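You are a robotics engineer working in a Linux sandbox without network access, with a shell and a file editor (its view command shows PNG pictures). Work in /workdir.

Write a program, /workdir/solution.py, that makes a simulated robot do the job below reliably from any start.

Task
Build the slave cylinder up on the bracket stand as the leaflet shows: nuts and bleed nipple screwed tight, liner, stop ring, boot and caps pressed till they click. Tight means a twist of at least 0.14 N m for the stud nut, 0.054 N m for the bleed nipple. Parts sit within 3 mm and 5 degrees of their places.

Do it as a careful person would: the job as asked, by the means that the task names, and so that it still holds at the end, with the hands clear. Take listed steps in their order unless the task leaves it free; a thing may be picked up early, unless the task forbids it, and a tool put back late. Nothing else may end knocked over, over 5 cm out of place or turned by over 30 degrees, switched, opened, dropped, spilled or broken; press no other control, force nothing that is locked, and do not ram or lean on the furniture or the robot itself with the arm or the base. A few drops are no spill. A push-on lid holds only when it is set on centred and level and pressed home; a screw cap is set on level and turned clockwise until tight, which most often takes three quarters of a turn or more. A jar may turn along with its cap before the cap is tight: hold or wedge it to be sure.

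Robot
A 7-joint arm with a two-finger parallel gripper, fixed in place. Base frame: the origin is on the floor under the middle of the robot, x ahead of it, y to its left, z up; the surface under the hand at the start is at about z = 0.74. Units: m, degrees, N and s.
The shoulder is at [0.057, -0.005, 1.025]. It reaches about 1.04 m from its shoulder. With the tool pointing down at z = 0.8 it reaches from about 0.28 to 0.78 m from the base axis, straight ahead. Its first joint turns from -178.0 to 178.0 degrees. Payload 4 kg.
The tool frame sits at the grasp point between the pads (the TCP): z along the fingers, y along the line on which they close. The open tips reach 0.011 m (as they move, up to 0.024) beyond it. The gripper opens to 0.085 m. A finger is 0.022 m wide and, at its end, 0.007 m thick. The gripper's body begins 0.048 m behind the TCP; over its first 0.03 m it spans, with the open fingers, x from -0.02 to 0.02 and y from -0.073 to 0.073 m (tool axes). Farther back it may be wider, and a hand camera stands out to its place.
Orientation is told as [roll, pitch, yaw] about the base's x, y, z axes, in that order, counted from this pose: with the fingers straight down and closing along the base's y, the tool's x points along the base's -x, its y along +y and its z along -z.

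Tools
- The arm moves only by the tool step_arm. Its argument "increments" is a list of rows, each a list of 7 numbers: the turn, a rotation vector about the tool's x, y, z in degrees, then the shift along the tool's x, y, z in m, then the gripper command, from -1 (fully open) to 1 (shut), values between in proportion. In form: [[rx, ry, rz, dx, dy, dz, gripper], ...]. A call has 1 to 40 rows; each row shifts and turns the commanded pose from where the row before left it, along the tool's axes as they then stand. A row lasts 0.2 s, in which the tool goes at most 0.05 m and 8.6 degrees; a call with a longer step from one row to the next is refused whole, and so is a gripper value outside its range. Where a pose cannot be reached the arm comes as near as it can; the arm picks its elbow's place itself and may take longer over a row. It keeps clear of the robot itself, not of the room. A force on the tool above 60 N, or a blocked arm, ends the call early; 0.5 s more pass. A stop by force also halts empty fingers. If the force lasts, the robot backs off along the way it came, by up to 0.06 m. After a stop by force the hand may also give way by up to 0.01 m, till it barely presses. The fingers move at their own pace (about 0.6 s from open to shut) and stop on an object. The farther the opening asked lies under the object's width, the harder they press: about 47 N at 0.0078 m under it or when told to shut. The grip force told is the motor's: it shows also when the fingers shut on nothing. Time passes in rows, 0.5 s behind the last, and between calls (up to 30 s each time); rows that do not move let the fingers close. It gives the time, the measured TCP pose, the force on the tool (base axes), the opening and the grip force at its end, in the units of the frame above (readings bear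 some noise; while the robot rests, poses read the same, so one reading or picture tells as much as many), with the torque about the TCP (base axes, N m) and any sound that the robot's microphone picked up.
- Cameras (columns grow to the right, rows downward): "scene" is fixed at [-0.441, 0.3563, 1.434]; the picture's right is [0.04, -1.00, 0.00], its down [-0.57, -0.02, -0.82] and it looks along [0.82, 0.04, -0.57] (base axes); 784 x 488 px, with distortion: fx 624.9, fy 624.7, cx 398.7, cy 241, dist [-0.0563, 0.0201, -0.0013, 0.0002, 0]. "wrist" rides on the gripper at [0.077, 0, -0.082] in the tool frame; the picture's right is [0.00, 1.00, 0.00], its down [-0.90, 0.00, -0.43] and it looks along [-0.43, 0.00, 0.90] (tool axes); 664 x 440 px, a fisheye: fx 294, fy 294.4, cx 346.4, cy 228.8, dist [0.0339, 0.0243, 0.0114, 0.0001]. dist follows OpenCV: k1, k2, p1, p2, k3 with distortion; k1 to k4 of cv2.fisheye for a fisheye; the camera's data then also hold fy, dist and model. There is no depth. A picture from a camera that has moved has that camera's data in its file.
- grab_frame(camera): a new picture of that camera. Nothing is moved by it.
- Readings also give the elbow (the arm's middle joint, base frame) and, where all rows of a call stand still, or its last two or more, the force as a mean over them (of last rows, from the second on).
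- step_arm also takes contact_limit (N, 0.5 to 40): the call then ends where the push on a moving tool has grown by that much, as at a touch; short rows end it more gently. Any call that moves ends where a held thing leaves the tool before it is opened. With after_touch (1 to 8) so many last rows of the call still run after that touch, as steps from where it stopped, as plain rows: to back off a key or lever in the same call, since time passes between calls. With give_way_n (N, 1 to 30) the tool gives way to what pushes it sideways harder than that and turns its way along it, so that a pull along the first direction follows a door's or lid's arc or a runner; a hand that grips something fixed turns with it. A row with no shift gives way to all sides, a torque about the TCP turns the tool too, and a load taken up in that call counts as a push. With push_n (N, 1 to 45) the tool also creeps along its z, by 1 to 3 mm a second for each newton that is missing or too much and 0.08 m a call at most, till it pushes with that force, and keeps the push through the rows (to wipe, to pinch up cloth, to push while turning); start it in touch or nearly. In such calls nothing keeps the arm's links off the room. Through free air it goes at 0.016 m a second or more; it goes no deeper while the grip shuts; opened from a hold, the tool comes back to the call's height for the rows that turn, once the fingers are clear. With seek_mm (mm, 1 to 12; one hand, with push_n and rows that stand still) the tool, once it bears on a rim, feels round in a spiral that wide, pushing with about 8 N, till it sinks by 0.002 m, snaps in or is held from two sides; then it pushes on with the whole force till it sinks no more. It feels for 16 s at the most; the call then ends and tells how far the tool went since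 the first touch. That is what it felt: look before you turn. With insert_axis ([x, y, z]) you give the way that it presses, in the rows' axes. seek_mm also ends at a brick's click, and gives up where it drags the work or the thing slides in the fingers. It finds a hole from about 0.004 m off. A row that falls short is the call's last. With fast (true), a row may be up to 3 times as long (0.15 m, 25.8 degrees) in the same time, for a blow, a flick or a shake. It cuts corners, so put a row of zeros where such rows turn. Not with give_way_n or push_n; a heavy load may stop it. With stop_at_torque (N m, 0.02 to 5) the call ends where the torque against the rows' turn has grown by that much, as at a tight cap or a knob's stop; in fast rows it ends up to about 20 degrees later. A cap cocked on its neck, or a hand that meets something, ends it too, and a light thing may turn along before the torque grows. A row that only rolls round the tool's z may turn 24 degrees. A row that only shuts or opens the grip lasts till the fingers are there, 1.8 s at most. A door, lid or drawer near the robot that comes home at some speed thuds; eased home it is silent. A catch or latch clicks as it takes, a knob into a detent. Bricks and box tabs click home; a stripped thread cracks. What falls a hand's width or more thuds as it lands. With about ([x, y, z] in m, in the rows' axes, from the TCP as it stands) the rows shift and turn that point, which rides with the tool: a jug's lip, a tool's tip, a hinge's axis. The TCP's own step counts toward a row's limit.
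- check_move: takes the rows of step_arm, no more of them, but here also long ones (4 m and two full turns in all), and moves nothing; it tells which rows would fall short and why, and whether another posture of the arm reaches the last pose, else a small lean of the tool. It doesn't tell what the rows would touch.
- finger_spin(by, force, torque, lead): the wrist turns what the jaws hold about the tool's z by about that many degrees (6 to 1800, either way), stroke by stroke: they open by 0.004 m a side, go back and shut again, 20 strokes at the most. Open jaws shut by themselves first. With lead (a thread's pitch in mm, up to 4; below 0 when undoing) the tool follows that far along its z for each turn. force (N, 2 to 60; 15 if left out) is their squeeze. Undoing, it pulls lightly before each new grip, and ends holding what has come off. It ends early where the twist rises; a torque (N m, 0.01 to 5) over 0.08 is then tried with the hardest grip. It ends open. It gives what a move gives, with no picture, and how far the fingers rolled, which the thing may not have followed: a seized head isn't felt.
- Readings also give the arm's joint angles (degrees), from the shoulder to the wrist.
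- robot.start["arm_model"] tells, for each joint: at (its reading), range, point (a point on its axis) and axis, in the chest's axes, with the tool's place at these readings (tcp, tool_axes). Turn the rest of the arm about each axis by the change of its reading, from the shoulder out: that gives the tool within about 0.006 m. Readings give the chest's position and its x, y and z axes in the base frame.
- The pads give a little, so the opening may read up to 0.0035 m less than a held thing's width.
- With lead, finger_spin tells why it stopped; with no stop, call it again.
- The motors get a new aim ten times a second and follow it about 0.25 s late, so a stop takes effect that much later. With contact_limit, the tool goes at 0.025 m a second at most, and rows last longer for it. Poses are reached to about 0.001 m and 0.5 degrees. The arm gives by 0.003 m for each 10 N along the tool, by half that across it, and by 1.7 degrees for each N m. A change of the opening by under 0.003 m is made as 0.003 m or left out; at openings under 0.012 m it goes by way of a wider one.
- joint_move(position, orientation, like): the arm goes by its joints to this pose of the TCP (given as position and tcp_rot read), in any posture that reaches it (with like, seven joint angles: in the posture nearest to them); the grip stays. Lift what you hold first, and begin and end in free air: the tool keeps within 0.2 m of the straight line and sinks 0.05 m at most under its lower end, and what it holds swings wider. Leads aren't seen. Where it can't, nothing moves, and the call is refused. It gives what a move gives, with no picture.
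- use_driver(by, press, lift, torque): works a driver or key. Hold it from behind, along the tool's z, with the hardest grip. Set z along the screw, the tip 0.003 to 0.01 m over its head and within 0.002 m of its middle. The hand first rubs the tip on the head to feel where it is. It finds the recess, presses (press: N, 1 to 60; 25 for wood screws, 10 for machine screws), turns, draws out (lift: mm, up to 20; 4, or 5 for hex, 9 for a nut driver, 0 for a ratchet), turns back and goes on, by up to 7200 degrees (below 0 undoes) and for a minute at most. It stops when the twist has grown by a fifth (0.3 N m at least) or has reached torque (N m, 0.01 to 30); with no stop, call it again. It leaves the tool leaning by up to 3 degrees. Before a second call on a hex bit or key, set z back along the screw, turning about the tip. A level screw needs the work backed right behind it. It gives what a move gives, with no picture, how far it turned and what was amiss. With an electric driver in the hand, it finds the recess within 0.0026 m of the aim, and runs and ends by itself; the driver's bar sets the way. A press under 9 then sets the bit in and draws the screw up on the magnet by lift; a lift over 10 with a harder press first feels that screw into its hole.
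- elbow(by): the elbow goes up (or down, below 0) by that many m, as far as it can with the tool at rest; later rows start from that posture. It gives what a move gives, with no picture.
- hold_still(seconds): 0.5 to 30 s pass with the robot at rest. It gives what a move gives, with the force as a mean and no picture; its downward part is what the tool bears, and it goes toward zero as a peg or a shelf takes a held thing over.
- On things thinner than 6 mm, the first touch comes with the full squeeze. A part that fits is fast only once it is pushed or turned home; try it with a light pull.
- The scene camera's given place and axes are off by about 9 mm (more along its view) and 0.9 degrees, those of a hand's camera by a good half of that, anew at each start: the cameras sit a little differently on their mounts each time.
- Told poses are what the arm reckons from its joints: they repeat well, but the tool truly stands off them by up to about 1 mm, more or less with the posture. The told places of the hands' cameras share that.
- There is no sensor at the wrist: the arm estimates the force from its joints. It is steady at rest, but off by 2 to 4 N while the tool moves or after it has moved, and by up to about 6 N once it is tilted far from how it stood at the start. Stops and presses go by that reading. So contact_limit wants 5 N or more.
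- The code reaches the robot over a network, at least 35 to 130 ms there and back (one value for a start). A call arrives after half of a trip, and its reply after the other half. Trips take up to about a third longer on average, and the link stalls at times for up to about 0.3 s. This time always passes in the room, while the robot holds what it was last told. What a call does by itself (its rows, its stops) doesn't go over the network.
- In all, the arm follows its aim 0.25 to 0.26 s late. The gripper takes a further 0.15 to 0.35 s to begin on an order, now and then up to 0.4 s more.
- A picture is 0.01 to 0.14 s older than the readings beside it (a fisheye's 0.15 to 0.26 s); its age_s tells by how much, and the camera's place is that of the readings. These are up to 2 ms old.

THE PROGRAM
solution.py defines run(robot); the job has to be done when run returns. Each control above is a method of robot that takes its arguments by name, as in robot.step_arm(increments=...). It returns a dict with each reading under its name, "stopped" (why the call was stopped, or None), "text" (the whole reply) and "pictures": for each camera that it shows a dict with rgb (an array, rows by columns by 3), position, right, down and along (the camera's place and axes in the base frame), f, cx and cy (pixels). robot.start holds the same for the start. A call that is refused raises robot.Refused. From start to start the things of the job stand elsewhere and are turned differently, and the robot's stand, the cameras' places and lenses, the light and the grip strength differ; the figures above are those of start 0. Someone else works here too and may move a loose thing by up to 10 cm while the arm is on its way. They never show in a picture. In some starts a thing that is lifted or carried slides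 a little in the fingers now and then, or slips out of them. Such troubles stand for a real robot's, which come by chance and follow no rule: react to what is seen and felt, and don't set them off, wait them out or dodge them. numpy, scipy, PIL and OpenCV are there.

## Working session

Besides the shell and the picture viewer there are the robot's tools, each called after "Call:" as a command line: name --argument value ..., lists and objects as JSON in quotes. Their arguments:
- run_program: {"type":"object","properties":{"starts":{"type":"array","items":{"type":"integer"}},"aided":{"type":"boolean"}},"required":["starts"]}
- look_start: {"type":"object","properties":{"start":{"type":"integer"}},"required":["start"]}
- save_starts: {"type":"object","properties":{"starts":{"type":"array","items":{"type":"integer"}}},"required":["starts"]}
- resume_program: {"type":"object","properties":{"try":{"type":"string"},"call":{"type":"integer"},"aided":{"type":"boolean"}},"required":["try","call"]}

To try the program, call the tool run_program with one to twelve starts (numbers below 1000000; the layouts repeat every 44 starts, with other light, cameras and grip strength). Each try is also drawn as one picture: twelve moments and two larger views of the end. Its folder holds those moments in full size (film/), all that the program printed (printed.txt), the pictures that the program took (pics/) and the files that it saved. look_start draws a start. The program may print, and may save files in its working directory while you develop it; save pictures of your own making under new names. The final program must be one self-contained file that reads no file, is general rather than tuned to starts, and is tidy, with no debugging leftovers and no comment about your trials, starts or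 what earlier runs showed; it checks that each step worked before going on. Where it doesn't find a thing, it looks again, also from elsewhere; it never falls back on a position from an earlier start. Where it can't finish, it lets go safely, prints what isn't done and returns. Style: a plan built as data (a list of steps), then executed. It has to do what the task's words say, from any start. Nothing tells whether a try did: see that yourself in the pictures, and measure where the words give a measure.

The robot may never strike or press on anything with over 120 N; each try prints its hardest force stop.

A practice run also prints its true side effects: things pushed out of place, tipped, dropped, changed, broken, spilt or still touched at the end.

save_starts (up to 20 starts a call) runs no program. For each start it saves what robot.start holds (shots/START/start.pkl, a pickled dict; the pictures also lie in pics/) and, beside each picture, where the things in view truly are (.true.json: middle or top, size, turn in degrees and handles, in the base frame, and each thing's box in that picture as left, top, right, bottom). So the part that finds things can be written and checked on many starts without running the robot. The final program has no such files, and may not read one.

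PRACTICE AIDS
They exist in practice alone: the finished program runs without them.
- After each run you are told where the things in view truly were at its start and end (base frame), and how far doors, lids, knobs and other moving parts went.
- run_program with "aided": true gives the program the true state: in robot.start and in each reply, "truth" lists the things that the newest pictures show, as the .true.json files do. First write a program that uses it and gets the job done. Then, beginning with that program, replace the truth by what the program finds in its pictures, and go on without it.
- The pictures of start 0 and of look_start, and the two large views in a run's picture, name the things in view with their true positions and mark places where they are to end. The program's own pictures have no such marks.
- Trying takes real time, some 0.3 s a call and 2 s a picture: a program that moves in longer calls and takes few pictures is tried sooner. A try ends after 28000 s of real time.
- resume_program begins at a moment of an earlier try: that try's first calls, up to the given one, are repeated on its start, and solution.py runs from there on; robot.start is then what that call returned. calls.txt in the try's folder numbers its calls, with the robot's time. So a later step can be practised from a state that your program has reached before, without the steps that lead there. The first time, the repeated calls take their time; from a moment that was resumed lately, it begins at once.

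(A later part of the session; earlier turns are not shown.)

Call:
run_program --starts '[128,133,136,137,138,139,140,141,142,143,144,145]'

```text
start 128: the program ran to its end; ended at 1350 s after 567 calls; force stops 0; side effects: none; picture: runs/085_start128/film.png
truly, at the start (base frame, m): flange gasket middle [0.535, 0.253, 0.761], turned -90.0 degrees; cylinder barrel middle [0.423, 0.133, 0.793], turned -90.0 degrees; thick washer middle [0.435, 0.265, 0.761], turned -90.0 degrees; thick washer middle [0.435, 0.215, 0.761], turned -90.0 degrees; return spring middle [0.521, -0.444, 0.769], turned 117.0 degrees; cup seal middle [0.513, -0.263, 0.757], turned -111.0 degrees; cylinder piston middle [0.566, -0.27, 0.765], turned 69.0 degrees; clutch rod middle [0.545, -0.405, 0.789], turned -90.0 degrees; steel liner middle [0.548, 0.135, 0.76], turned 99.0 degrees; stud nut middle [0.38, 0.265, 0.763], turned -90.0 degrees; stud nut middle [0.38, 0.215, 0.763], turned -90.0 degrees; brass stop ring middle [0.367, -0.391, 0.756], turned 1.0 degrees; bleed nipple middle [0.475, -0.464, 0.758], turned -38.0 degrees; red dust cap middle [0.357, -0.474, 0.758], turned -97.0 degrees; rubber boot middle [0.424, -0.47, 0.77], turned -22.0 degrees; blue rod tip middle [0.584, -0.447, 0.76], turned -123.0 degrees
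truly, at the end (base frame, m): flange gasket middle [0.496, -0.139, 0.821], turned -90.0 degrees; cylinder barrel middle [0.5, -0.138, 0.81], turned -90.0 degrees; thick washer middle [0.496, -0.178, 0.83], turned -75.0 degrees; thick washer middle [0.496, -0.098, 0.83], turned -78.0 degrees; cylinder piston middle [0.497, -0.137, 0.843], turned 45.0 degrees; clutch rod middle [0.545, -0.405, 0.789], turned -90.0 degrees; steel liner middle [0.497, -0.025, 0.812], turned 69.0 degrees; stud nut middle [0.497, -0.178, 0.834], turned -162.0 degrees; stud nut middle [0.497, -0.098, 0.834], turned -162.0 degrees; brass stop ring middle [0.367, -0.391, 0.756], turned 1.0 degrees; bleed nipple middle [0.474, -0.464, 0.758], turned -38.0 degrees; red dust cap middle [0.357, -0.474, 0.758], turned -97.0 degrees; rubber boot middle [0.424, -0.47, 0.77], turned -22.0 degrees; blue rod tip middle [0.584, -0.447, 0.76], turned -123.0 degrees; bracket stand middle [0.497, -0.08, 0.797], turned -90.0 degrees; slave cylinder job board middle [0.435, -0.08, 0.758], turned -90.0 degrees
Mishap: a move was stopped: stopped in row 3: the held thing left the tool; the commanded pose is now the measured one.
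Mishap: a move was stopped: stopped in row 2: the held thing left the tool; the commanded pose is now the measured one.
Mishap: the piston sticks in the bore.
Mishap: the piston sticks in the bore.
Mishap: the piston sticks in the bore.
Mishap: the piston sticks in the bore.
Mishap: the piston sticks in the bore.
Mishap: the piston sticks in the bore.
Mishap: the piston sticks in the bore.
Mishap: the piston sticks in the bore.
Mishap: the piston sticks in the bore.
Mishap: the piston sticks in the bore.
Mishap: the piston sticks in the bore.
Mishap: the piston sticks in the bore.
Stopped: the piston could not be fitted.
Not fitted: piston, stop ring, bleed nipple, red cap, rod, boot, blue tip

start 133: the program ran to its end; ended at 1438 s after 563 calls; force stops 0; side effects: none; picture: runs/085_start133/film.png
truly, at the start (base frame, m): flange gasket middle [0.199, 0.628, 0.761], turned -45.0 degrees; cylinder barrel middle [0.205, 0.464, 0.793], turned -45.0 degrees; thick washer middle [0.12, 0.566, 0.761], turned -45.0 degrees; thick washer middle [0.156, 0.53, 0.761], turned -45.0 degrees; return spring middle [0.569, 0.007, 0.769], turned 144.0 degrees; cup seal middle [0.644, 0.233, 0.757], turned -154.0 degrees; cylinder piston middle [0.636, 0.151, 0.765], turned -144.0 degrees; clutch rod middle [0.672, 0.17, 0.789], turned -45.0 degrees; steel liner middle [0.279, 0.541, 0.76], turned -45.0 degrees; stud nut middle [0.081, 0.527, 0.763], turned -45.0 degrees; stud nut middle [0.117, 0.491, 0.763], turned -45.0 degrees; brass stop ring middle [0.553, 0.253, 0.756], turned -135.0 degrees; bleed nipple middle [0.614, 0.194, 0.758], turned -58.0 degrees; rubber boot middle [0.627, 0.03, 0.77], turned 91.0 degrees; blue rod tip middle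 [0.682, 0.125, 0.76], turned -67.0 degrees; box spanner middle [0.092, 0.431, 0.812], turned -45.0 degrees
truly, at the end (base frame, m): flange gasket middle [0.449, 0.326, 0.821], turned -45.0 degrees; cylinder barrel middle [0.451, 0.328, 0.81], turned -45.0 degrees; thick washer middle [0.478, 0.297, 0.83], turned -107.0 degrees; thick washer middle [0.421, 0.354, 0.83], turned -113.0 degrees; clutch rod middle [0.447, 0.328, 0.868], turned -18.0 degrees; steel liner middle [0.369, 0.405, 0.812], turned -116.0 degrees; stud nut middle [0.477, 0.297, 0.834], turned -116.0 degrees; stud nut middle [0.421, 0.353, 0.834], turned 65.0 degrees; bleed nipple middle [0.424, 0.304, 0.845], turned 145.0 degrees; red dust cap middle [0.424, 0.304, 0.856], turned -115.0 degrees; rubber boot middle [0.448, 0.327, 0.862], turned 143.0 degrees; blue rod tip middle [0.447, 0.328, 0.903], turned -47.0 degrees; bracket stand middle [0.408, 0.366, 0.797], turned -45.0 degrees; slave cylinder job board middle [0.364, 0.322, 0.758], turned -45.0 degrees; slave cylinder leaflet middle [0.557, 0.55, 0.873], turned -50.0 degrees; box spanner middle [0.092, 0.432, 0.812], turned -45.0 degrees
Mishap: a move was stopped: the held thing left the tool; the commanded pose is now the measured one.
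Mishap: a move was stopped: stopped in row 2: the held thing left the tool; the commanded pose is now the measured one.
The slave cylinder is built.

start 136: the program ran to its end; ended at 1356 s after 544 calls; force stops 0; side effects: none; picture: runs/085_start136/film.png
truly, at the start (base frame, m): flange gasket middle [0.235, 0.663, 0.761], turned -45.0 degrees; cylinder barrel middle [0.241, 0.5, 0.793], turned -45.0 degrees; thick washer middle [0.156, 0.601, 0.761], turned -45.0 degrees; thick washer middle [0.191, 0.566, 0.761], turned -45.0 degrees; return spring middle [0.576, 0.177, 0.769], turned 24.0 degrees; cup seal middle [0.564, 0.071, 0.757], turned -27.0 degrees; cylinder piston middle [0.624, 0.262, 0.765], turned -148.0 degrees; clutch rod middle [0.707, 0.205, 0.789], turned -45.0 degrees; steel liner middle [0.315, 0.576, 0.76], turned -45.0 degrees; stud nut middle [0.117, 0.562, 0.763], turned -45.0 degrees; stud nut middle [0.152, 0.527, 0.763], turned -45.0 degrees; brass stop ring middle [0.572, 0.295, 0.756], turned 112.0 degrees; bleed nipple middle [0.538, 0.044, 0.758], turned -169.0 degrees; red dust cap middle [0.605, 0.37, 0.758], turned 133.0 degrees; rubber boot middle [0.691, 0.1, 0.77], turned 149.0 degrees; blue rod tip middle [0.764, 0.21, 0.76], turned -11.0 degrees
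truly, at the end (base frame, m): cylinder barrel middle [0.486, 0.362, 0.81], turned -45.0 degrees; thick washer middle [0.455, 0.388, 0.83], turned -84.0 degrees; clutch rod middle [0.482, 0.361, 0.868], turned -21.0 degrees; steel liner middle [0.404, 0.439, 0.812], turned -114.0 degrees; stud nut middle [0.512, 0.331, 0.834], turned -117.0 degrees; stud nut middle [0.456, 0.388, 0.834], turned -116.0 degrees; bleed nipple middle [0.459, 0.337, 0.845], turned 67.0 degrees; red dust cap middle [0.459, 0.337, 0.856], turned 166.0 degrees; rubber boot middle [0.483, 0.361, 0.862], turned -161.0 degrees; blue rod tip middle [0.482, 0.361, 0.903], turned 105.0 degrees; bracket stand middle [0.443, 0.4, 0.797], turned -45.0 degrees; slave cylinder job board middle [0.399, 0.357, 0.758], turned -45.0 degrees; slave cylinder leaflet middle [0.556, 0.609, 0.873], turned -45.0 degrees; box spanner middle [0.127, 0.467, 0.812], turned -45.0 degrees
Mishap: a move was stopped: stopped in row 3: the held thing left the tool; the commanded pose is now the measured one.
Mishap: the red cap is no longer where it was.
Mishap: the rod has slid in the fingers.
The slave cylinder is built.

start 137: the program ran to its end; ended at 1969 s after 791 calls; force stops 0; side effects: none; picture: runs/085_start137/film.png
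truly, at the start (base frame, m): flange gasket middle [0.235, 0.663, 0.761], turned -45.0 degrees; cylinder barrel middle [0.241, 0.5, 0.793], turned -45.0 degrees; thick washer middle [0.156, 0.601, 0.761], turned -45.0 degrees; thick washer middle [0.191, 0.566, 0.761], turned -45.0 degrees; return spring middle [0.769, 0.182, 0.769], turned 76.0 degrees; cup seal middle [0.597, 0.269, 0.757], turned -9.0 degrees; cylinder piston middle [0.668, 0.212, 0.765], turned -119.0 degrees; clutch rod middle [0.707, 0.205, 0.789], turned -45.0 degrees; steel liner middle [0.315, 0.576, 0.76], turned -45.0 degrees; stud nut middle [0.117, 0.562, 0.763], turned -45.0 degrees; stud nut middle [0.152, 0.527, 0.763], turned -45.0 degrees; brass stop ring middle [0.61, 0.023, 0.756], turned 133.0 degrees; bleed nipple middle [0.564, 0.206, 0.758], turned 151.0 degrees; red dust cap middle [0.701, 0.036, 0.746], turned -132.0 degrees; rubber boot middle [0.723, 0.154, 0.77], turned 138.0 degrees; blue rod tip middle [0.756, 0.224, 0.76], turned 123.0 degrees
truly, at the end (base frame, m): flange gasket middle [0.486, 0.362, 0.821], turned -46.0 degrees; cylinder barrel middle [0.489, 0.364, 0.81], turned -45.0 degrees; thick washer middle [0.458, 0.39, 0.83], turned -114.0 degrees; clutch rod middle [0.708, 0.206, 0.789], turned -45.0 degrees; steel liner middle [0.406, 0.441, 0.812], turned -114.0 degrees; stud nut middle [0.457, 0.39, 0.834], turned -118.0 degrees; brass stop ring middle [0.485, 0.363, 0.851], turned 156.0 degrees; bleed nipple middle [0.462, 0.34, 0.845], turned 57.0 degrees; red dust cap middle [0.43, 0.358, 0.818], turned 44.0 degrees; rubber boot middle [0.724, 0.155, 0.77], turned 138.0 degrees; blue rod tip middle [0.757, 0.225, 0.76], turned 123.0 degrees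; bracket stand middle [0.445, 0.402, 0.797], turned -45.0 degrees; slave cylinder job board middle [0.401, 0.358, 0.758], turned -45.0 degrees; slave cylinder leaflet middle [0.6, 0.562, 0.873], turned -42.0 degrees; box spanner middle [0.128, 0.468, 0.812], turned -45.0 degrees
Mishap: the red cap does not click.
Mishap: the red cap does not click.
Mishap: the red cap does not click.
Mishap: the red cap does not click.
Mishap: the red cap does not click.
Mishap: the red cap does not click.
Mishap: the red cap does not click.
Mishap: the red cap does not click.
Mishap: the red cap cannot be gripped where it is.
Mishap: the red cap cannot be gripped where it is.
Mishap: the red cap cannot be gripped where it is.
Mishap: the red cap cannot be gripped where it is.
Stopped: the red cap could not be fitted.
Not fitted: red cap, rod, boot, blue tip

start 138: the program ran to its end; ended at 1286 s after 543 calls; force stops 0; side effects: none; picture: runs/085_start138/film.png
truly, at the start (base frame, m): flange gasket middle [0.199, 0.628, 0.761], turned -45.0 degrees; cylinder barrel middle [0.205, 0.464, 0.793], turned -45.0 degrees; thick washer middle [0.12, 0.566, 0.761], turned -45.0 degrees; thick washer middle [0.156, 0.53, 0.761], turned -45.0 degrees; return spring middle [0.713, 0.126, 0.769], turned -163.0 degrees; cup seal middle [0.662, 0.096, 0.757], turned -129.0 degrees; cylinder piston middle [0.45, 0.093, 0.765], turned 40.0 degrees; clutch rod middle [0.672, 0.17, 0.789], turned -45.0 degrees; steel liner middle [0.298, 0.559, 0.76], turned 50.0 degrees; stud nut middle [0.081, 0.527, 0.763], turned -45.0 degrees; stud nut middle [0.117, 0.491, 0.763], turned -45.0 degrees; brass stop ring middle [0.651, 0.216, 0.756], turned -11.0 degrees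; bleed nipple middle [0.56, 0.112, 0.758], turned -78.0 degrees; red dust cap middle [0.482, 0.225, 0.758], turned -55.0 degrees; rubber boot middle [0.598, 0.177, 0.77], turned -93.0 degrees; blue rod tip middle [0.637, 0.036, 0.76], turned -72.0 degrees
truly, at the end (base frame, m): flange gasket middle [0.449, 0.323, 0.821], turned -45.0 degrees; cylinder barrel middle [0.451, 0.326, 0.81], turned -45.0 degrees; thick washer middle [0.477, 0.295, 0.83], turned -53.0 degrees; thick washer middle [0.42, 0.352, 0.83], turned -52.0 degrees; clutch rod middle [0.447, 0.325, 0.868], turned -23.0 degrees; steel liner middle [0.369, 0.404, 0.812], turned 69.0 degrees; stud nut middle [0.477, 0.296, 0.834], turned -112.0 degrees; stud nut middle [0.42, 0.352, 0.834], turned -116.0 degrees; bleed nipple middle [0.424, 0.302, 0.845], turned -175.0 degrees; red dust cap middle [0.424, 0.302, 0.856], turned -36.0 degrees; rubber boot middle [0.447, 0.325, 0.862], turned -43.0 degrees; blue rod tip middle [0.447, 0.325, 0.903], turned -51.0 degrees; bracket stand middle [0.408, 0.365, 0.797], turned -45.0 degrees; slave cylinder job board middle [0.364, 0.321, 0.758], turned -45.0 degrees; slave cylinder leaflet middle [0.625, 0.495, 0.873], turned -50.0 degrees; box spanner middle [0.092, 0.431, 0.812], turned -45.0 degrees
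Mishap: a move was stopped: stopped in row 1: the held thing left the tool; the commanded pose is now the measured one.
Mishap: a move was stopped: the held thing left the tool; the commanded pose is now the measured one.
Mishap: a move was stopped: stopped in row 4: the held thing left the tool; the commanded pose is now the measured one.
The slave cylinder is built.

start 139: the program ran to its end; ended at 760 s after 373 calls; force stops 0; side effects: none; picture: runs/085_start139/film.png
truly, at the start (base frame, m): flange gasket middle [0.27, 0.628, 0.761], turned -45.0 degrees; cylinder barrel middle [0.276, 0.464, 0.793], turned -45.0 degrees; thick washer middle [0.191, 0.566, 0.761], turned -45.0 degrees; thick washer middle [0.226, 0.53, 0.761], turned -45.0 degrees; return spring middle [0.762, 0.124, 0.769], turned -141.0 degrees; cup seal middle [0.68, 0.288, 0.757], turned -106.0 degrees; cylinder piston middle [0.607, 0.22, 0.765], turned 170.0 degrees; clutch rod middle [0.742, 0.17, 0.789], turned -45.0 degrees; steel liner middle [0.35, 0.541, 0.76], turned -45.0 degrees; stud nut middle [0.152, 0.527, 0.763], turned -45.0 degrees; stud nut middle [0.187, 0.491, 0.763], turned -45.0 degrees; brass stop ring middle [0.673, 0.058, 0.756], turned 145.0 degrees; bleed nipple middle [0.524, 0.081, 0.758], turned -48.0 degrees; rubber boot middle [0.633, 0.132, 0.77], turned 57.0 degrees; blue rod tip middle [0.688, -0.036, 0.748], turned -141.0 degrees; box spanner middle [0.163, 0.431, 0.812], turned -45.0 degrees
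truly, at the end (base frame, m): flange gasket middle [0.518, 0.323, 0.821], turned -44.0 degrees; cylinder barrel middle [0.276, 0.464, 0.793], turned -45.0 degrees; thick washer middle [0.191, 0.565, 0.761], turned -45.0 degrees; thick washer middle [0.226, 0.53, 0.761], turned -45.0 degrees; return spring middle [0.761, 0.123, 0.769], turned -141.0 degrees; cup seal middle [0.68, 0.288, 0.757], turned -106.0 degrees; cylinder piston middle [0.607, 0.219, 0.765], turned 170.0 degrees; clutch rod middle [0.742, 0.169, 0.789], turned -45.0 degrees; steel liner middle [0.436, 0.401, 0.823], turned -148.0 degrees; stud nut middle [0.152, 0.526, 0.763], turned -45.0 degrees; stud nut middle [0.187, 0.491, 0.763], turned -45.0 degrees; brass stop ring middle [0.673, 0.058, 0.756], turned 145.0 degrees; bleed nipple middle [0.524, 0.081, 0.758], turned -48.0 degrees; red dust cap middle [0.814, 0.179, 0.746], turned 137.0 degrees; rubber boot middle [0.633, 0.132, 0.77], turned 57.0 degrees; blue rod tip middle [0.688, -0.036, 0.748], turned -141.0 degrees
Mishap: the liner lies askew.
Mishap: the liner does not click.
Mishap: the liner is not to be seen.
Mishap: the liner is not to be seen.
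Stopped: the liner could not be fitted.
Not fitted: liner, barrel, washer, washer, nut, nut, spring, cup seal, piston, stop ring, bleed nipple, red cap, rod, boot, blue tip

start 140: the program ran to its end; ended at 1395 s after 554 calls; force stops 0; side effects: none; picture: runs/085_start140/film.png
truly, at the start (base frame, m): flange gasket middle [0.164, 0.734, 0.761], turned -45.0 degrees; cylinder barrel middle [0.17, 0.57, 0.793], turned -45.0 degrees; thick washer middle [0.085, 0.672, 0.761], turned -45.0 degrees; thick washer middle [0.12, 0.636, 0.761], turned -45.0 degrees; return spring middle [0.55, 0.293, 0.769], turned -166.0 degrees; cup seal middle [0.641, 0.181, 0.757], turned 13.0 degrees; cylinder piston middle [0.449, 0.136, 0.765], turned -165.0 degrees; clutch rod middle [0.636, 0.276, 0.789], turned -45.0 degrees; steel liner middle [0.258, 0.639, 0.76], turned 126.0 degrees; stud nut middle [0.046, 0.633, 0.763], turned -45.0 degrees; stud nut middle [0.081, 0.598, 0.763], turned -45.0 degrees; brass stop ring middle [0.683, 0.26, 0.756], turned -44.0 degrees; bleed nipple middle [0.591, 0.112, 0.746], turned 156.0 degrees; red dust cap middle [0.553, 0.146, 0.758], turned 22.0 degrees; rubber boot middle [0.519, 0.078, 0.77], turned 159.0 degrees; blue rod tip middle [0.634, 0.333, 0.76], turned -17.0 degrees
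truly, at the end (base frame, m): flange gasket middle [0.414, 0.431, 0.821], turned -45.0 degrees; cylinder barrel middle [0.417, 0.434, 0.81], turned -45.0 degrees; thick washer middle [0.443, 0.403, 0.83], turned -112.0 degrees; thick washer middle [0.386, 0.459, 0.83], turned -112.0 degrees; clutch rod middle [0.414, 0.432, 0.868], turned -24.0 degrees; steel liner middle [0.334, 0.511, 0.812], turned 55.0 degrees; stud nut middle [0.442, 0.403, 0.834], turned 69.0 degrees; stud nut middle [0.386, 0.459, 0.834], turned 71.0 degrees; bleed nipple middle [0.39, 0.409, 0.845], turned -139.0 degrees; red dust cap middle [0.39, 0.409, 0.856], turned 42.0 degrees; rubber boot middle [0.413, 0.433, 0.862], turned -151.0 degrees; blue rod tip middle [0.414, 0.432, 0.903], turned 4.0 degrees; bracket stand middle [0.373, 0.472, 0.797], turned -45.0 degrees; slave cylinder job board middle [0.329, 0.428, 0.758], turned -45.0 degrees; slave cylinder leaflet middle [0.533, 0.647, 0.873], turned -39.0 degrees; box spanner middle [0.057, 0.538, 0.812], turned -45.0 degrees
Mishap: the cup seal slipped out.
The slave cylinder is built.

start 141: the program ran to its end; ended at 1325 s after 519 calls; force stops 0; side effects: none; picture: runs/085_start141/film.png
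truly, at the start (base frame, m): flange gasket middle [0.27, 0.699, 0.761], turned -45.0 degrees; cylinder barrel middle [0.276, 0.535, 0.793], turned -45.0 degrees; thick washer middle [0.191, 0.636, 0.761], turned -45.0 degrees; thick washer middle [0.226, 0.601, 0.761], turned -45.0 degrees; return spring middle [0.605, 0.444, 0.769], turned 47.0 degrees; cup seal middle [0.661, 0.166, 0.757], turned 25.0 degrees; cylinder piston middle [0.721, 0.313, 0.765], turned 34.0 degrees; clutch rod middle [0.742, 0.24, 0.789], turned -45.0 degrees; steel liner middle [0.373, 0.622, 0.76], turned -158.0 degrees; stud nut middle [0.152, 0.598, 0.763], turned -45.0 degrees; stud nut middle [0.187, 0.562, 0.763], turned -45.0 degrees; brass stop ring middle [0.572, 0.121, 0.756], turned -151.0 degrees; bleed nipple middle [0.73, 0.152, 0.758], turned -91.0 degrees; red dust cap middle [0.597, 0.15, 0.758], turned -60.0 degrees; rubber boot middle [0.665, 0.093, 0.77], turned 134.0 degrees; blue rod tip middle [0.767, 0.265, 0.76], turned -118.0 degrees
truly, at the end (base frame, m): flange gasket middle [0.52, 0.396, 0.821], turned -45.0 degrees; cylinder barrel middle [0.523, 0.398, 0.81], turned -45.0 degrees; thick washer middle [0.548, 0.368, 0.83], turned -102.0 degrees; thick washer middle [0.493, 0.424, 0.83], turned -112.0 degrees; clutch rod middle [0.52, 0.398, 0.868], turned -107.0 degrees; steel liner middle [0.44, 0.476, 0.812], turned -7.0 degrees; stud nut middle [0.548, 0.367, 0.834], turned -130.0 degrees; stud nut middle [0.492, 0.424, 0.834], turned 63.0 degrees; bleed nipple middle [0.496, 0.374, 0.845], turned 60.0 degrees; red dust cap middle [0.496, 0.374, 0.857], turned -42.0 degrees; rubber boot middle [0.52, 0.397, 0.862], turned -175.0 degrees;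 blue rod tip middle [0.52, 0.398, 0.903], turned 171.0 degrees; bracket stand middle [0.479, 0.437, 0.797], turned -45.0 degrees; slave cylinder job board middle [0.435, 0.393, 0.758], turned -45.0 degrees; slave cylinder leaflet middle [0.667, 0.579, 0.873], turned -50.0 degrees; box spanner middle [0.163, 0.502, 0.812], turned -45.0 degrees
Mishap: a move was stopped: stopped in row 3: the held thing left the tool; the commanded pose is now the measured one.
The slave cylinder is built.

start 142: the program ran to its end; ended at 1070 s after 394 calls; force stops 0; side effects: none; picture: runs/085_start142/film.png
truly, at the start (base frame, m): flange gasket middle [0.235, 0.734, 0.761], turned -45.0 degrees; cylinder barrel middle [0.241, 0.57, 0.793], turned -45.0 degrees; thick washer middle [0.156, 0.672, 0.761], turned -45.0 degrees; thick washer middle [0.191, 0.636, 0.761], turned -45.0 degrees; return spring middle [0.683, 0.366, 0.769], turned -2.0 degrees; cup seal middle [0.591, 0.395, 0.757], turned 36.0 degrees; cylinder piston middle [0.716, 0.185, 0.765], turned -131.0 degrees; clutch rod middle [0.707, 0.276, 0.789], turned -45.0 degrees; steel liner middle [0.315, 0.647, 0.76], turned -45.0 degrees; stud nut middle [0.117, 0.633, 0.763], turned -45.0 degrees; stud nut middle [0.152, 0.598, 0.763], turned -45.0 degrees; brass stop ring middle [0.583, 0.09, 0.756], turned 41.0 degrees; bleed nipple middle [0.643, 0.398, 0.758], turned 96.0 degrees; red dust cap middle [0.666, 0.16, 0.758], turned -107.0 degrees; rubber boot middle [0.672, 0.247, 0.77], turned 27.0 degrees; blue rod tip middle [0.499, 0.117, 0.76], turned 160.0 degrees
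truly, at the end (base frame, m): flange gasket middle [0.484, 0.43, 0.821], turned -45.0 degrees; cylinder barrel middle [0.487, 0.433, 0.81], turned -45.0 degrees; thick washer middle [0.568, 0.362, 0.753], turned 43.0 degrees; return spring middle [0.683, 0.366, 0.769], turned -2.0 degrees; cup seal middle [0.591, 0.394, 0.757], turned 36.0 degrees; cylinder piston middle [0.716, 0.184, 0.765], turned -131.0 degrees; clutch rod middle [0.707, 0.276, 0.789], turned -45.0 degrees; steel liner middle [0.404, 0.51, 0.812], turned 96.0 degrees; stud nut middle [0.512, 0.402, 0.832], turned -82.0 degrees; stud nut middle [0.152, 0.597, 0.763], turned -45.0 degrees; brass stop ring middle [0.583, 0.09, 0.756], turned 41.0 degrees; bleed nipple middle [0.643, 0.398, 0.758], turned 96.0 degrees; red dust cap middle [0.666, 0.16, 0.758], turned -107.0 degrees; rubber boot middle [0.672, 0.247, 0.77], turned 27.0 degrees; blue rod tip middle [0.498, 0.117, 0.76], turned 160.0 degrees; bracket stand middle [0.443, 0.471, 0.797], turned -45.0 degrees
Mishap: the nut is not on its thread.
Mishap: the nut is not on its thread.
Mishap: the nut is not on its thread.
Mishap: the nut is not on its thread.
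Mishap: the nut is not on its thread.
Mishap: the nut is not on its thread.
Mishap: the nut is not on its thread.
Mishap: the nut is not on its thread.
Mishap: the nut is not on its thread.
Mishap: the nut is not on its thread.
Mishap: the nut is not on its thread.
Mishap: the nut is not on its thread.
Stopped: the nut could not be fitted.
Not fitted: nut, nut, spring, cup seal, piston, stop ring, bleed nipple, red cap, rod, boot, blue tip

start 143: the program ran to its end; ended at 1285 s after 514 calls; force stops 0; side effects: none; picture: runs/085_start143/film.png
truly, at the start (base frame, m): flange gasket middle [0.164, 0.734, 0.761], turned -45.0 degrees; cylinder barrel middle [0.17, 0.57, 0.793], turned -45.0 degrees; thick washer middle [0.085, 0.672, 0.761], turned -45.0 degrees; thick washer middle [0.12, 0.636, 0.761], turned -45.0 degrees; return spring middle [0.511, 0.192, 0.769], turned -130.0 degrees; cup seal middle [0.618, 0.355, 0.757], turned 142.0 degrees; cylinder piston middle [0.52, 0.081, 0.765], turned 178.0 degrees; clutch rod middle [0.636, 0.276, 0.789], turned -45.0 degrees; steel liner middle [0.266, 0.645, 0.76], turned 141.0 degrees; stud nut middle [0.046, 0.633, 0.763], turned -45.0 degrees; stud nut middle [0.081, 0.598, 0.763], turned -45.0 degrees; brass stop ring middle [0.444, 0.177, 0.756], turned 76.0 degrees; bleed nipple middle [0.493, 0.242, 0.758], turned -171.0 degrees; red dust cap middle [0.649, 0.236, 0.758], turned 159.0 degrees; rubber boot middle [0.596, 0.111, 0.766], turned -170.0 degrees; blue rod tip middle [0.512, 0.266, 0.76], turned -31.0 degrees
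truly, at the end (base frame, m): flange gasket middle [0.415, 0.431, 0.821], turned -45.0 degrees; cylinder barrel middle [0.416, 0.434, 0.81], turned -45.0 degrees; thick washer middle [0.443, 0.403, 0.83], turned -116.0 degrees; thick washer middle [0.386, 0.459, 0.83], turned -115.0 degrees; clutch rod middle [0.413, 0.433, 0.868], turned -22.0 degrees; steel liner middle [0.334, 0.51, 0.812], turned 70.0 degrees; stud nut middle [0.443, 0.403, 0.834], turned 67.0 degrees; stud nut middle [0.386, 0.459, 0.834], turned 70.0 degrees; bleed nipple middle [0.389, 0.41, 0.845], turned 73.0 degrees; red dust cap middle [0.389, 0.41, 0.856], turned 179.0 degrees; rubber boot middle [0.413, 0.433, 0.862], turned -143.0 degrees; blue rod tip middle [0.413, 0.433, 0.903], turned -11.0 degrees; bracket stand middle [0.373, 0.472, 0.797], turned -45.0 degrees; slave cylinder job board middle [0.329, 0.428, 0.758], turned -45.0 degrees; slave cylinder leaflet middle [0.522, 0.674, 0.873], turned -40.0 degrees; box spanner middle [0.056, 0.537, 0.812], turned -45.0 degrees
Mishap: the bleed nipple does not go in.
The slave cylinder is built.

start 144: the program ran to its end; ended at 1386 s after 542 calls; force stops 0; side effects: none; picture: runs/085_start144/film.png
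truly, at the start (base frame, m): flange gasket middle [0.235, 0.592, 0.761], turned -45.0 degrees; cylinder barrel middle [0.241, 0.429, 0.793], turned -45.0 degrees; thick washer middle [0.156, 0.53, 0.761], turned -45.0 degrees; thick washer middle [0.191, 0.495, 0.761], turned -45.0 degrees; return spring middle [0.587, 0.198, 0.769], turned 167.0 degrees; cup seal middle [0.614, -0.01, 0.757], turned -51.0 degrees; cylinder piston middle [0.772, 0.184, 0.752], turned -42.0 degrees; clutch rod middle [0.707, 0.134, 0.789], turned -45.0 degrees; steel liner middle [0.045, 0.46, 0.76], turned -158.0 degrees; stud nut middle [0.117, 0.491, 0.763], turned -45.0 degrees; stud nut middle [0.152, 0.456, 0.763], turned -45.0 degrees; brass stop ring middle [0.728, 0.095, 0.756], turned -89.0 degrees; bleed nipple middle [0.462, 0.45, 0.758], turned -179.0 degrees; red dust cap middle [0.672, 0.153, 0.758], turned 69.0 degrees; rubber boot middle [0.664, 0.029, 0.77], turned -92.0 degrees; blue rod tip middle [0.669, 0.214, 0.76], turned -76.0 degrees
truly, at the end (base frame, m): cylinder barrel middle [0.487, 0.291, 0.81], turned -45.0 degrees; thick washer middle [0.512, 0.26, 0.83], turned -48.0 degrees; clutch rod middle [0.483, 0.29, 0.868], turned 148.0 degrees; steel liner middle [0.404, 0.368, 0.812], turned 61.0 degrees; stud nut middle [0.512, 0.26, 0.834], turned -111.0 degrees; stud nut middle [0.456, 0.317, 0.834], turned -111.0 degrees; bleed nipple middle [0.46, 0.266, 0.845], turned -147.0 degrees; red dust cap middle [0.46, 0.266, 0.856], turned 87.0 degrees; rubber boot middle [0.483, 0.29, 0.862], turned -42.0 degrees; blue rod tip middle [0.483, 0.29, 0.903], turned -56.0 degrees; bracket stand middle [0.443, 0.33, 0.797], turned -45.0 degrees; slave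 cylinder job board middle [0.399, 0.286, 0.758], turned -45.0 degrees; slave cylinder leaflet middle [0.62, 0.505, 0.873], turned -45.0 degrees; box spanner middle [0.127, 0.396, 0.812], turned -45.0 degrees
Mishap: a move was stopped: the held thing left the tool; the commanded pose is now the measured one.
The slave cylinder is built.

start 145: the program ran to its end; ended at 1385 s after 551 calls; force stops 0; side effects: none; picture: runs/085_start145/film.png
truly, at the start (base frame, m): flange gasket middle [0.535, 0.303, 0.761], turned -90.0 degrees; cylinder barrel middle [0.295, 0.356, 0.793], turned -75.0 degrees; thick washer middle [0.435, 0.315, 0.761], turned -90.0 degrees; thick washer middle [0.435, 0.265, 0.761], turned -90.0 degrees; return spring middle [0.559, -0.3, 0.769], turned 151.0 degrees; cup seal middle [0.544, -0.457, 0.745], turned 100.0 degrees; cylinder piston middle [0.333, -0.411, 0.765], turned -14.0 degrees; clutch rod middle [0.545, -0.355, 0.789], turned -90.0 degrees; steel liner middle [0.559, 0.158, 0.76], turned 1.0 degrees; stud nut middle [0.38, 0.315, 0.763], turned -90.0 degrees; stud nut middle [0.38, 0.265, 0.763], turned -90.0 degrees; brass stop ring middle [0.325, -0.357, 0.756], turned -46.0 degrees; bleed nipple middle [0.416, -0.248, 0.758], turned -136.0 degrees; red dust cap middle [0.488, -0.429, 0.758], turned -164.0 degrees; rubber boot middle [0.43, -0.426, 0.77], turned -23.0 degrees; blue rod tip middle [0.409, -0.325, 0.76], turned -77.0 degrees
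truly, at the end (base frame, m): flange gasket middle [0.497, -0.088, 0.821], turned -90.0 degrees; cylinder barrel middle [0.501, -0.087, 0.81], turned -90.0 degrees; thick washer middle [0.497, -0.128, 0.83], turned -103.0 degrees; thick washer middle [0.497, -0.047, 0.83], turned -89.0 degrees; clutch rod middle [0.498, -0.085, 0.868], turned -111.0 degrees; steel liner middle [0.497, 0.025, 0.812], turned -22.0 degrees; stud nut middle [0.497, -0.128, 0.834], turned -162.0 degrees; stud nut middle [0.497, -0.048, 0.834], turned -162.0 degrees; bleed nipple middle [0.464, -0.086, 0.845], turned 71.0 degrees; red dust cap middle [0.464, -0.086, 0.856], turned -79.0 degrees; rubber boot middle [0.497, -0.086, 0.862], turned -17.0 degrees; blue rod tip middle [0.498, -0.085, 0.903], turned -102.0 degrees; bracket stand middle [0.497, -0.03, 0.797], turned -90.0 degrees; slave cylinder job board middle [0.435, -0.03, 0.758], turned -90.0 degrees; slave cylinder leaflet middle [0.725, -0.12, 0.873], turned -88.0 degrees; box spanner middle [0.32, 0.24, 0.812], turned -89.0 degrees
Mishap: the spring is not gripped.
Mishap: the bleed nipple does not go in.
The slave cylinder is built.
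```

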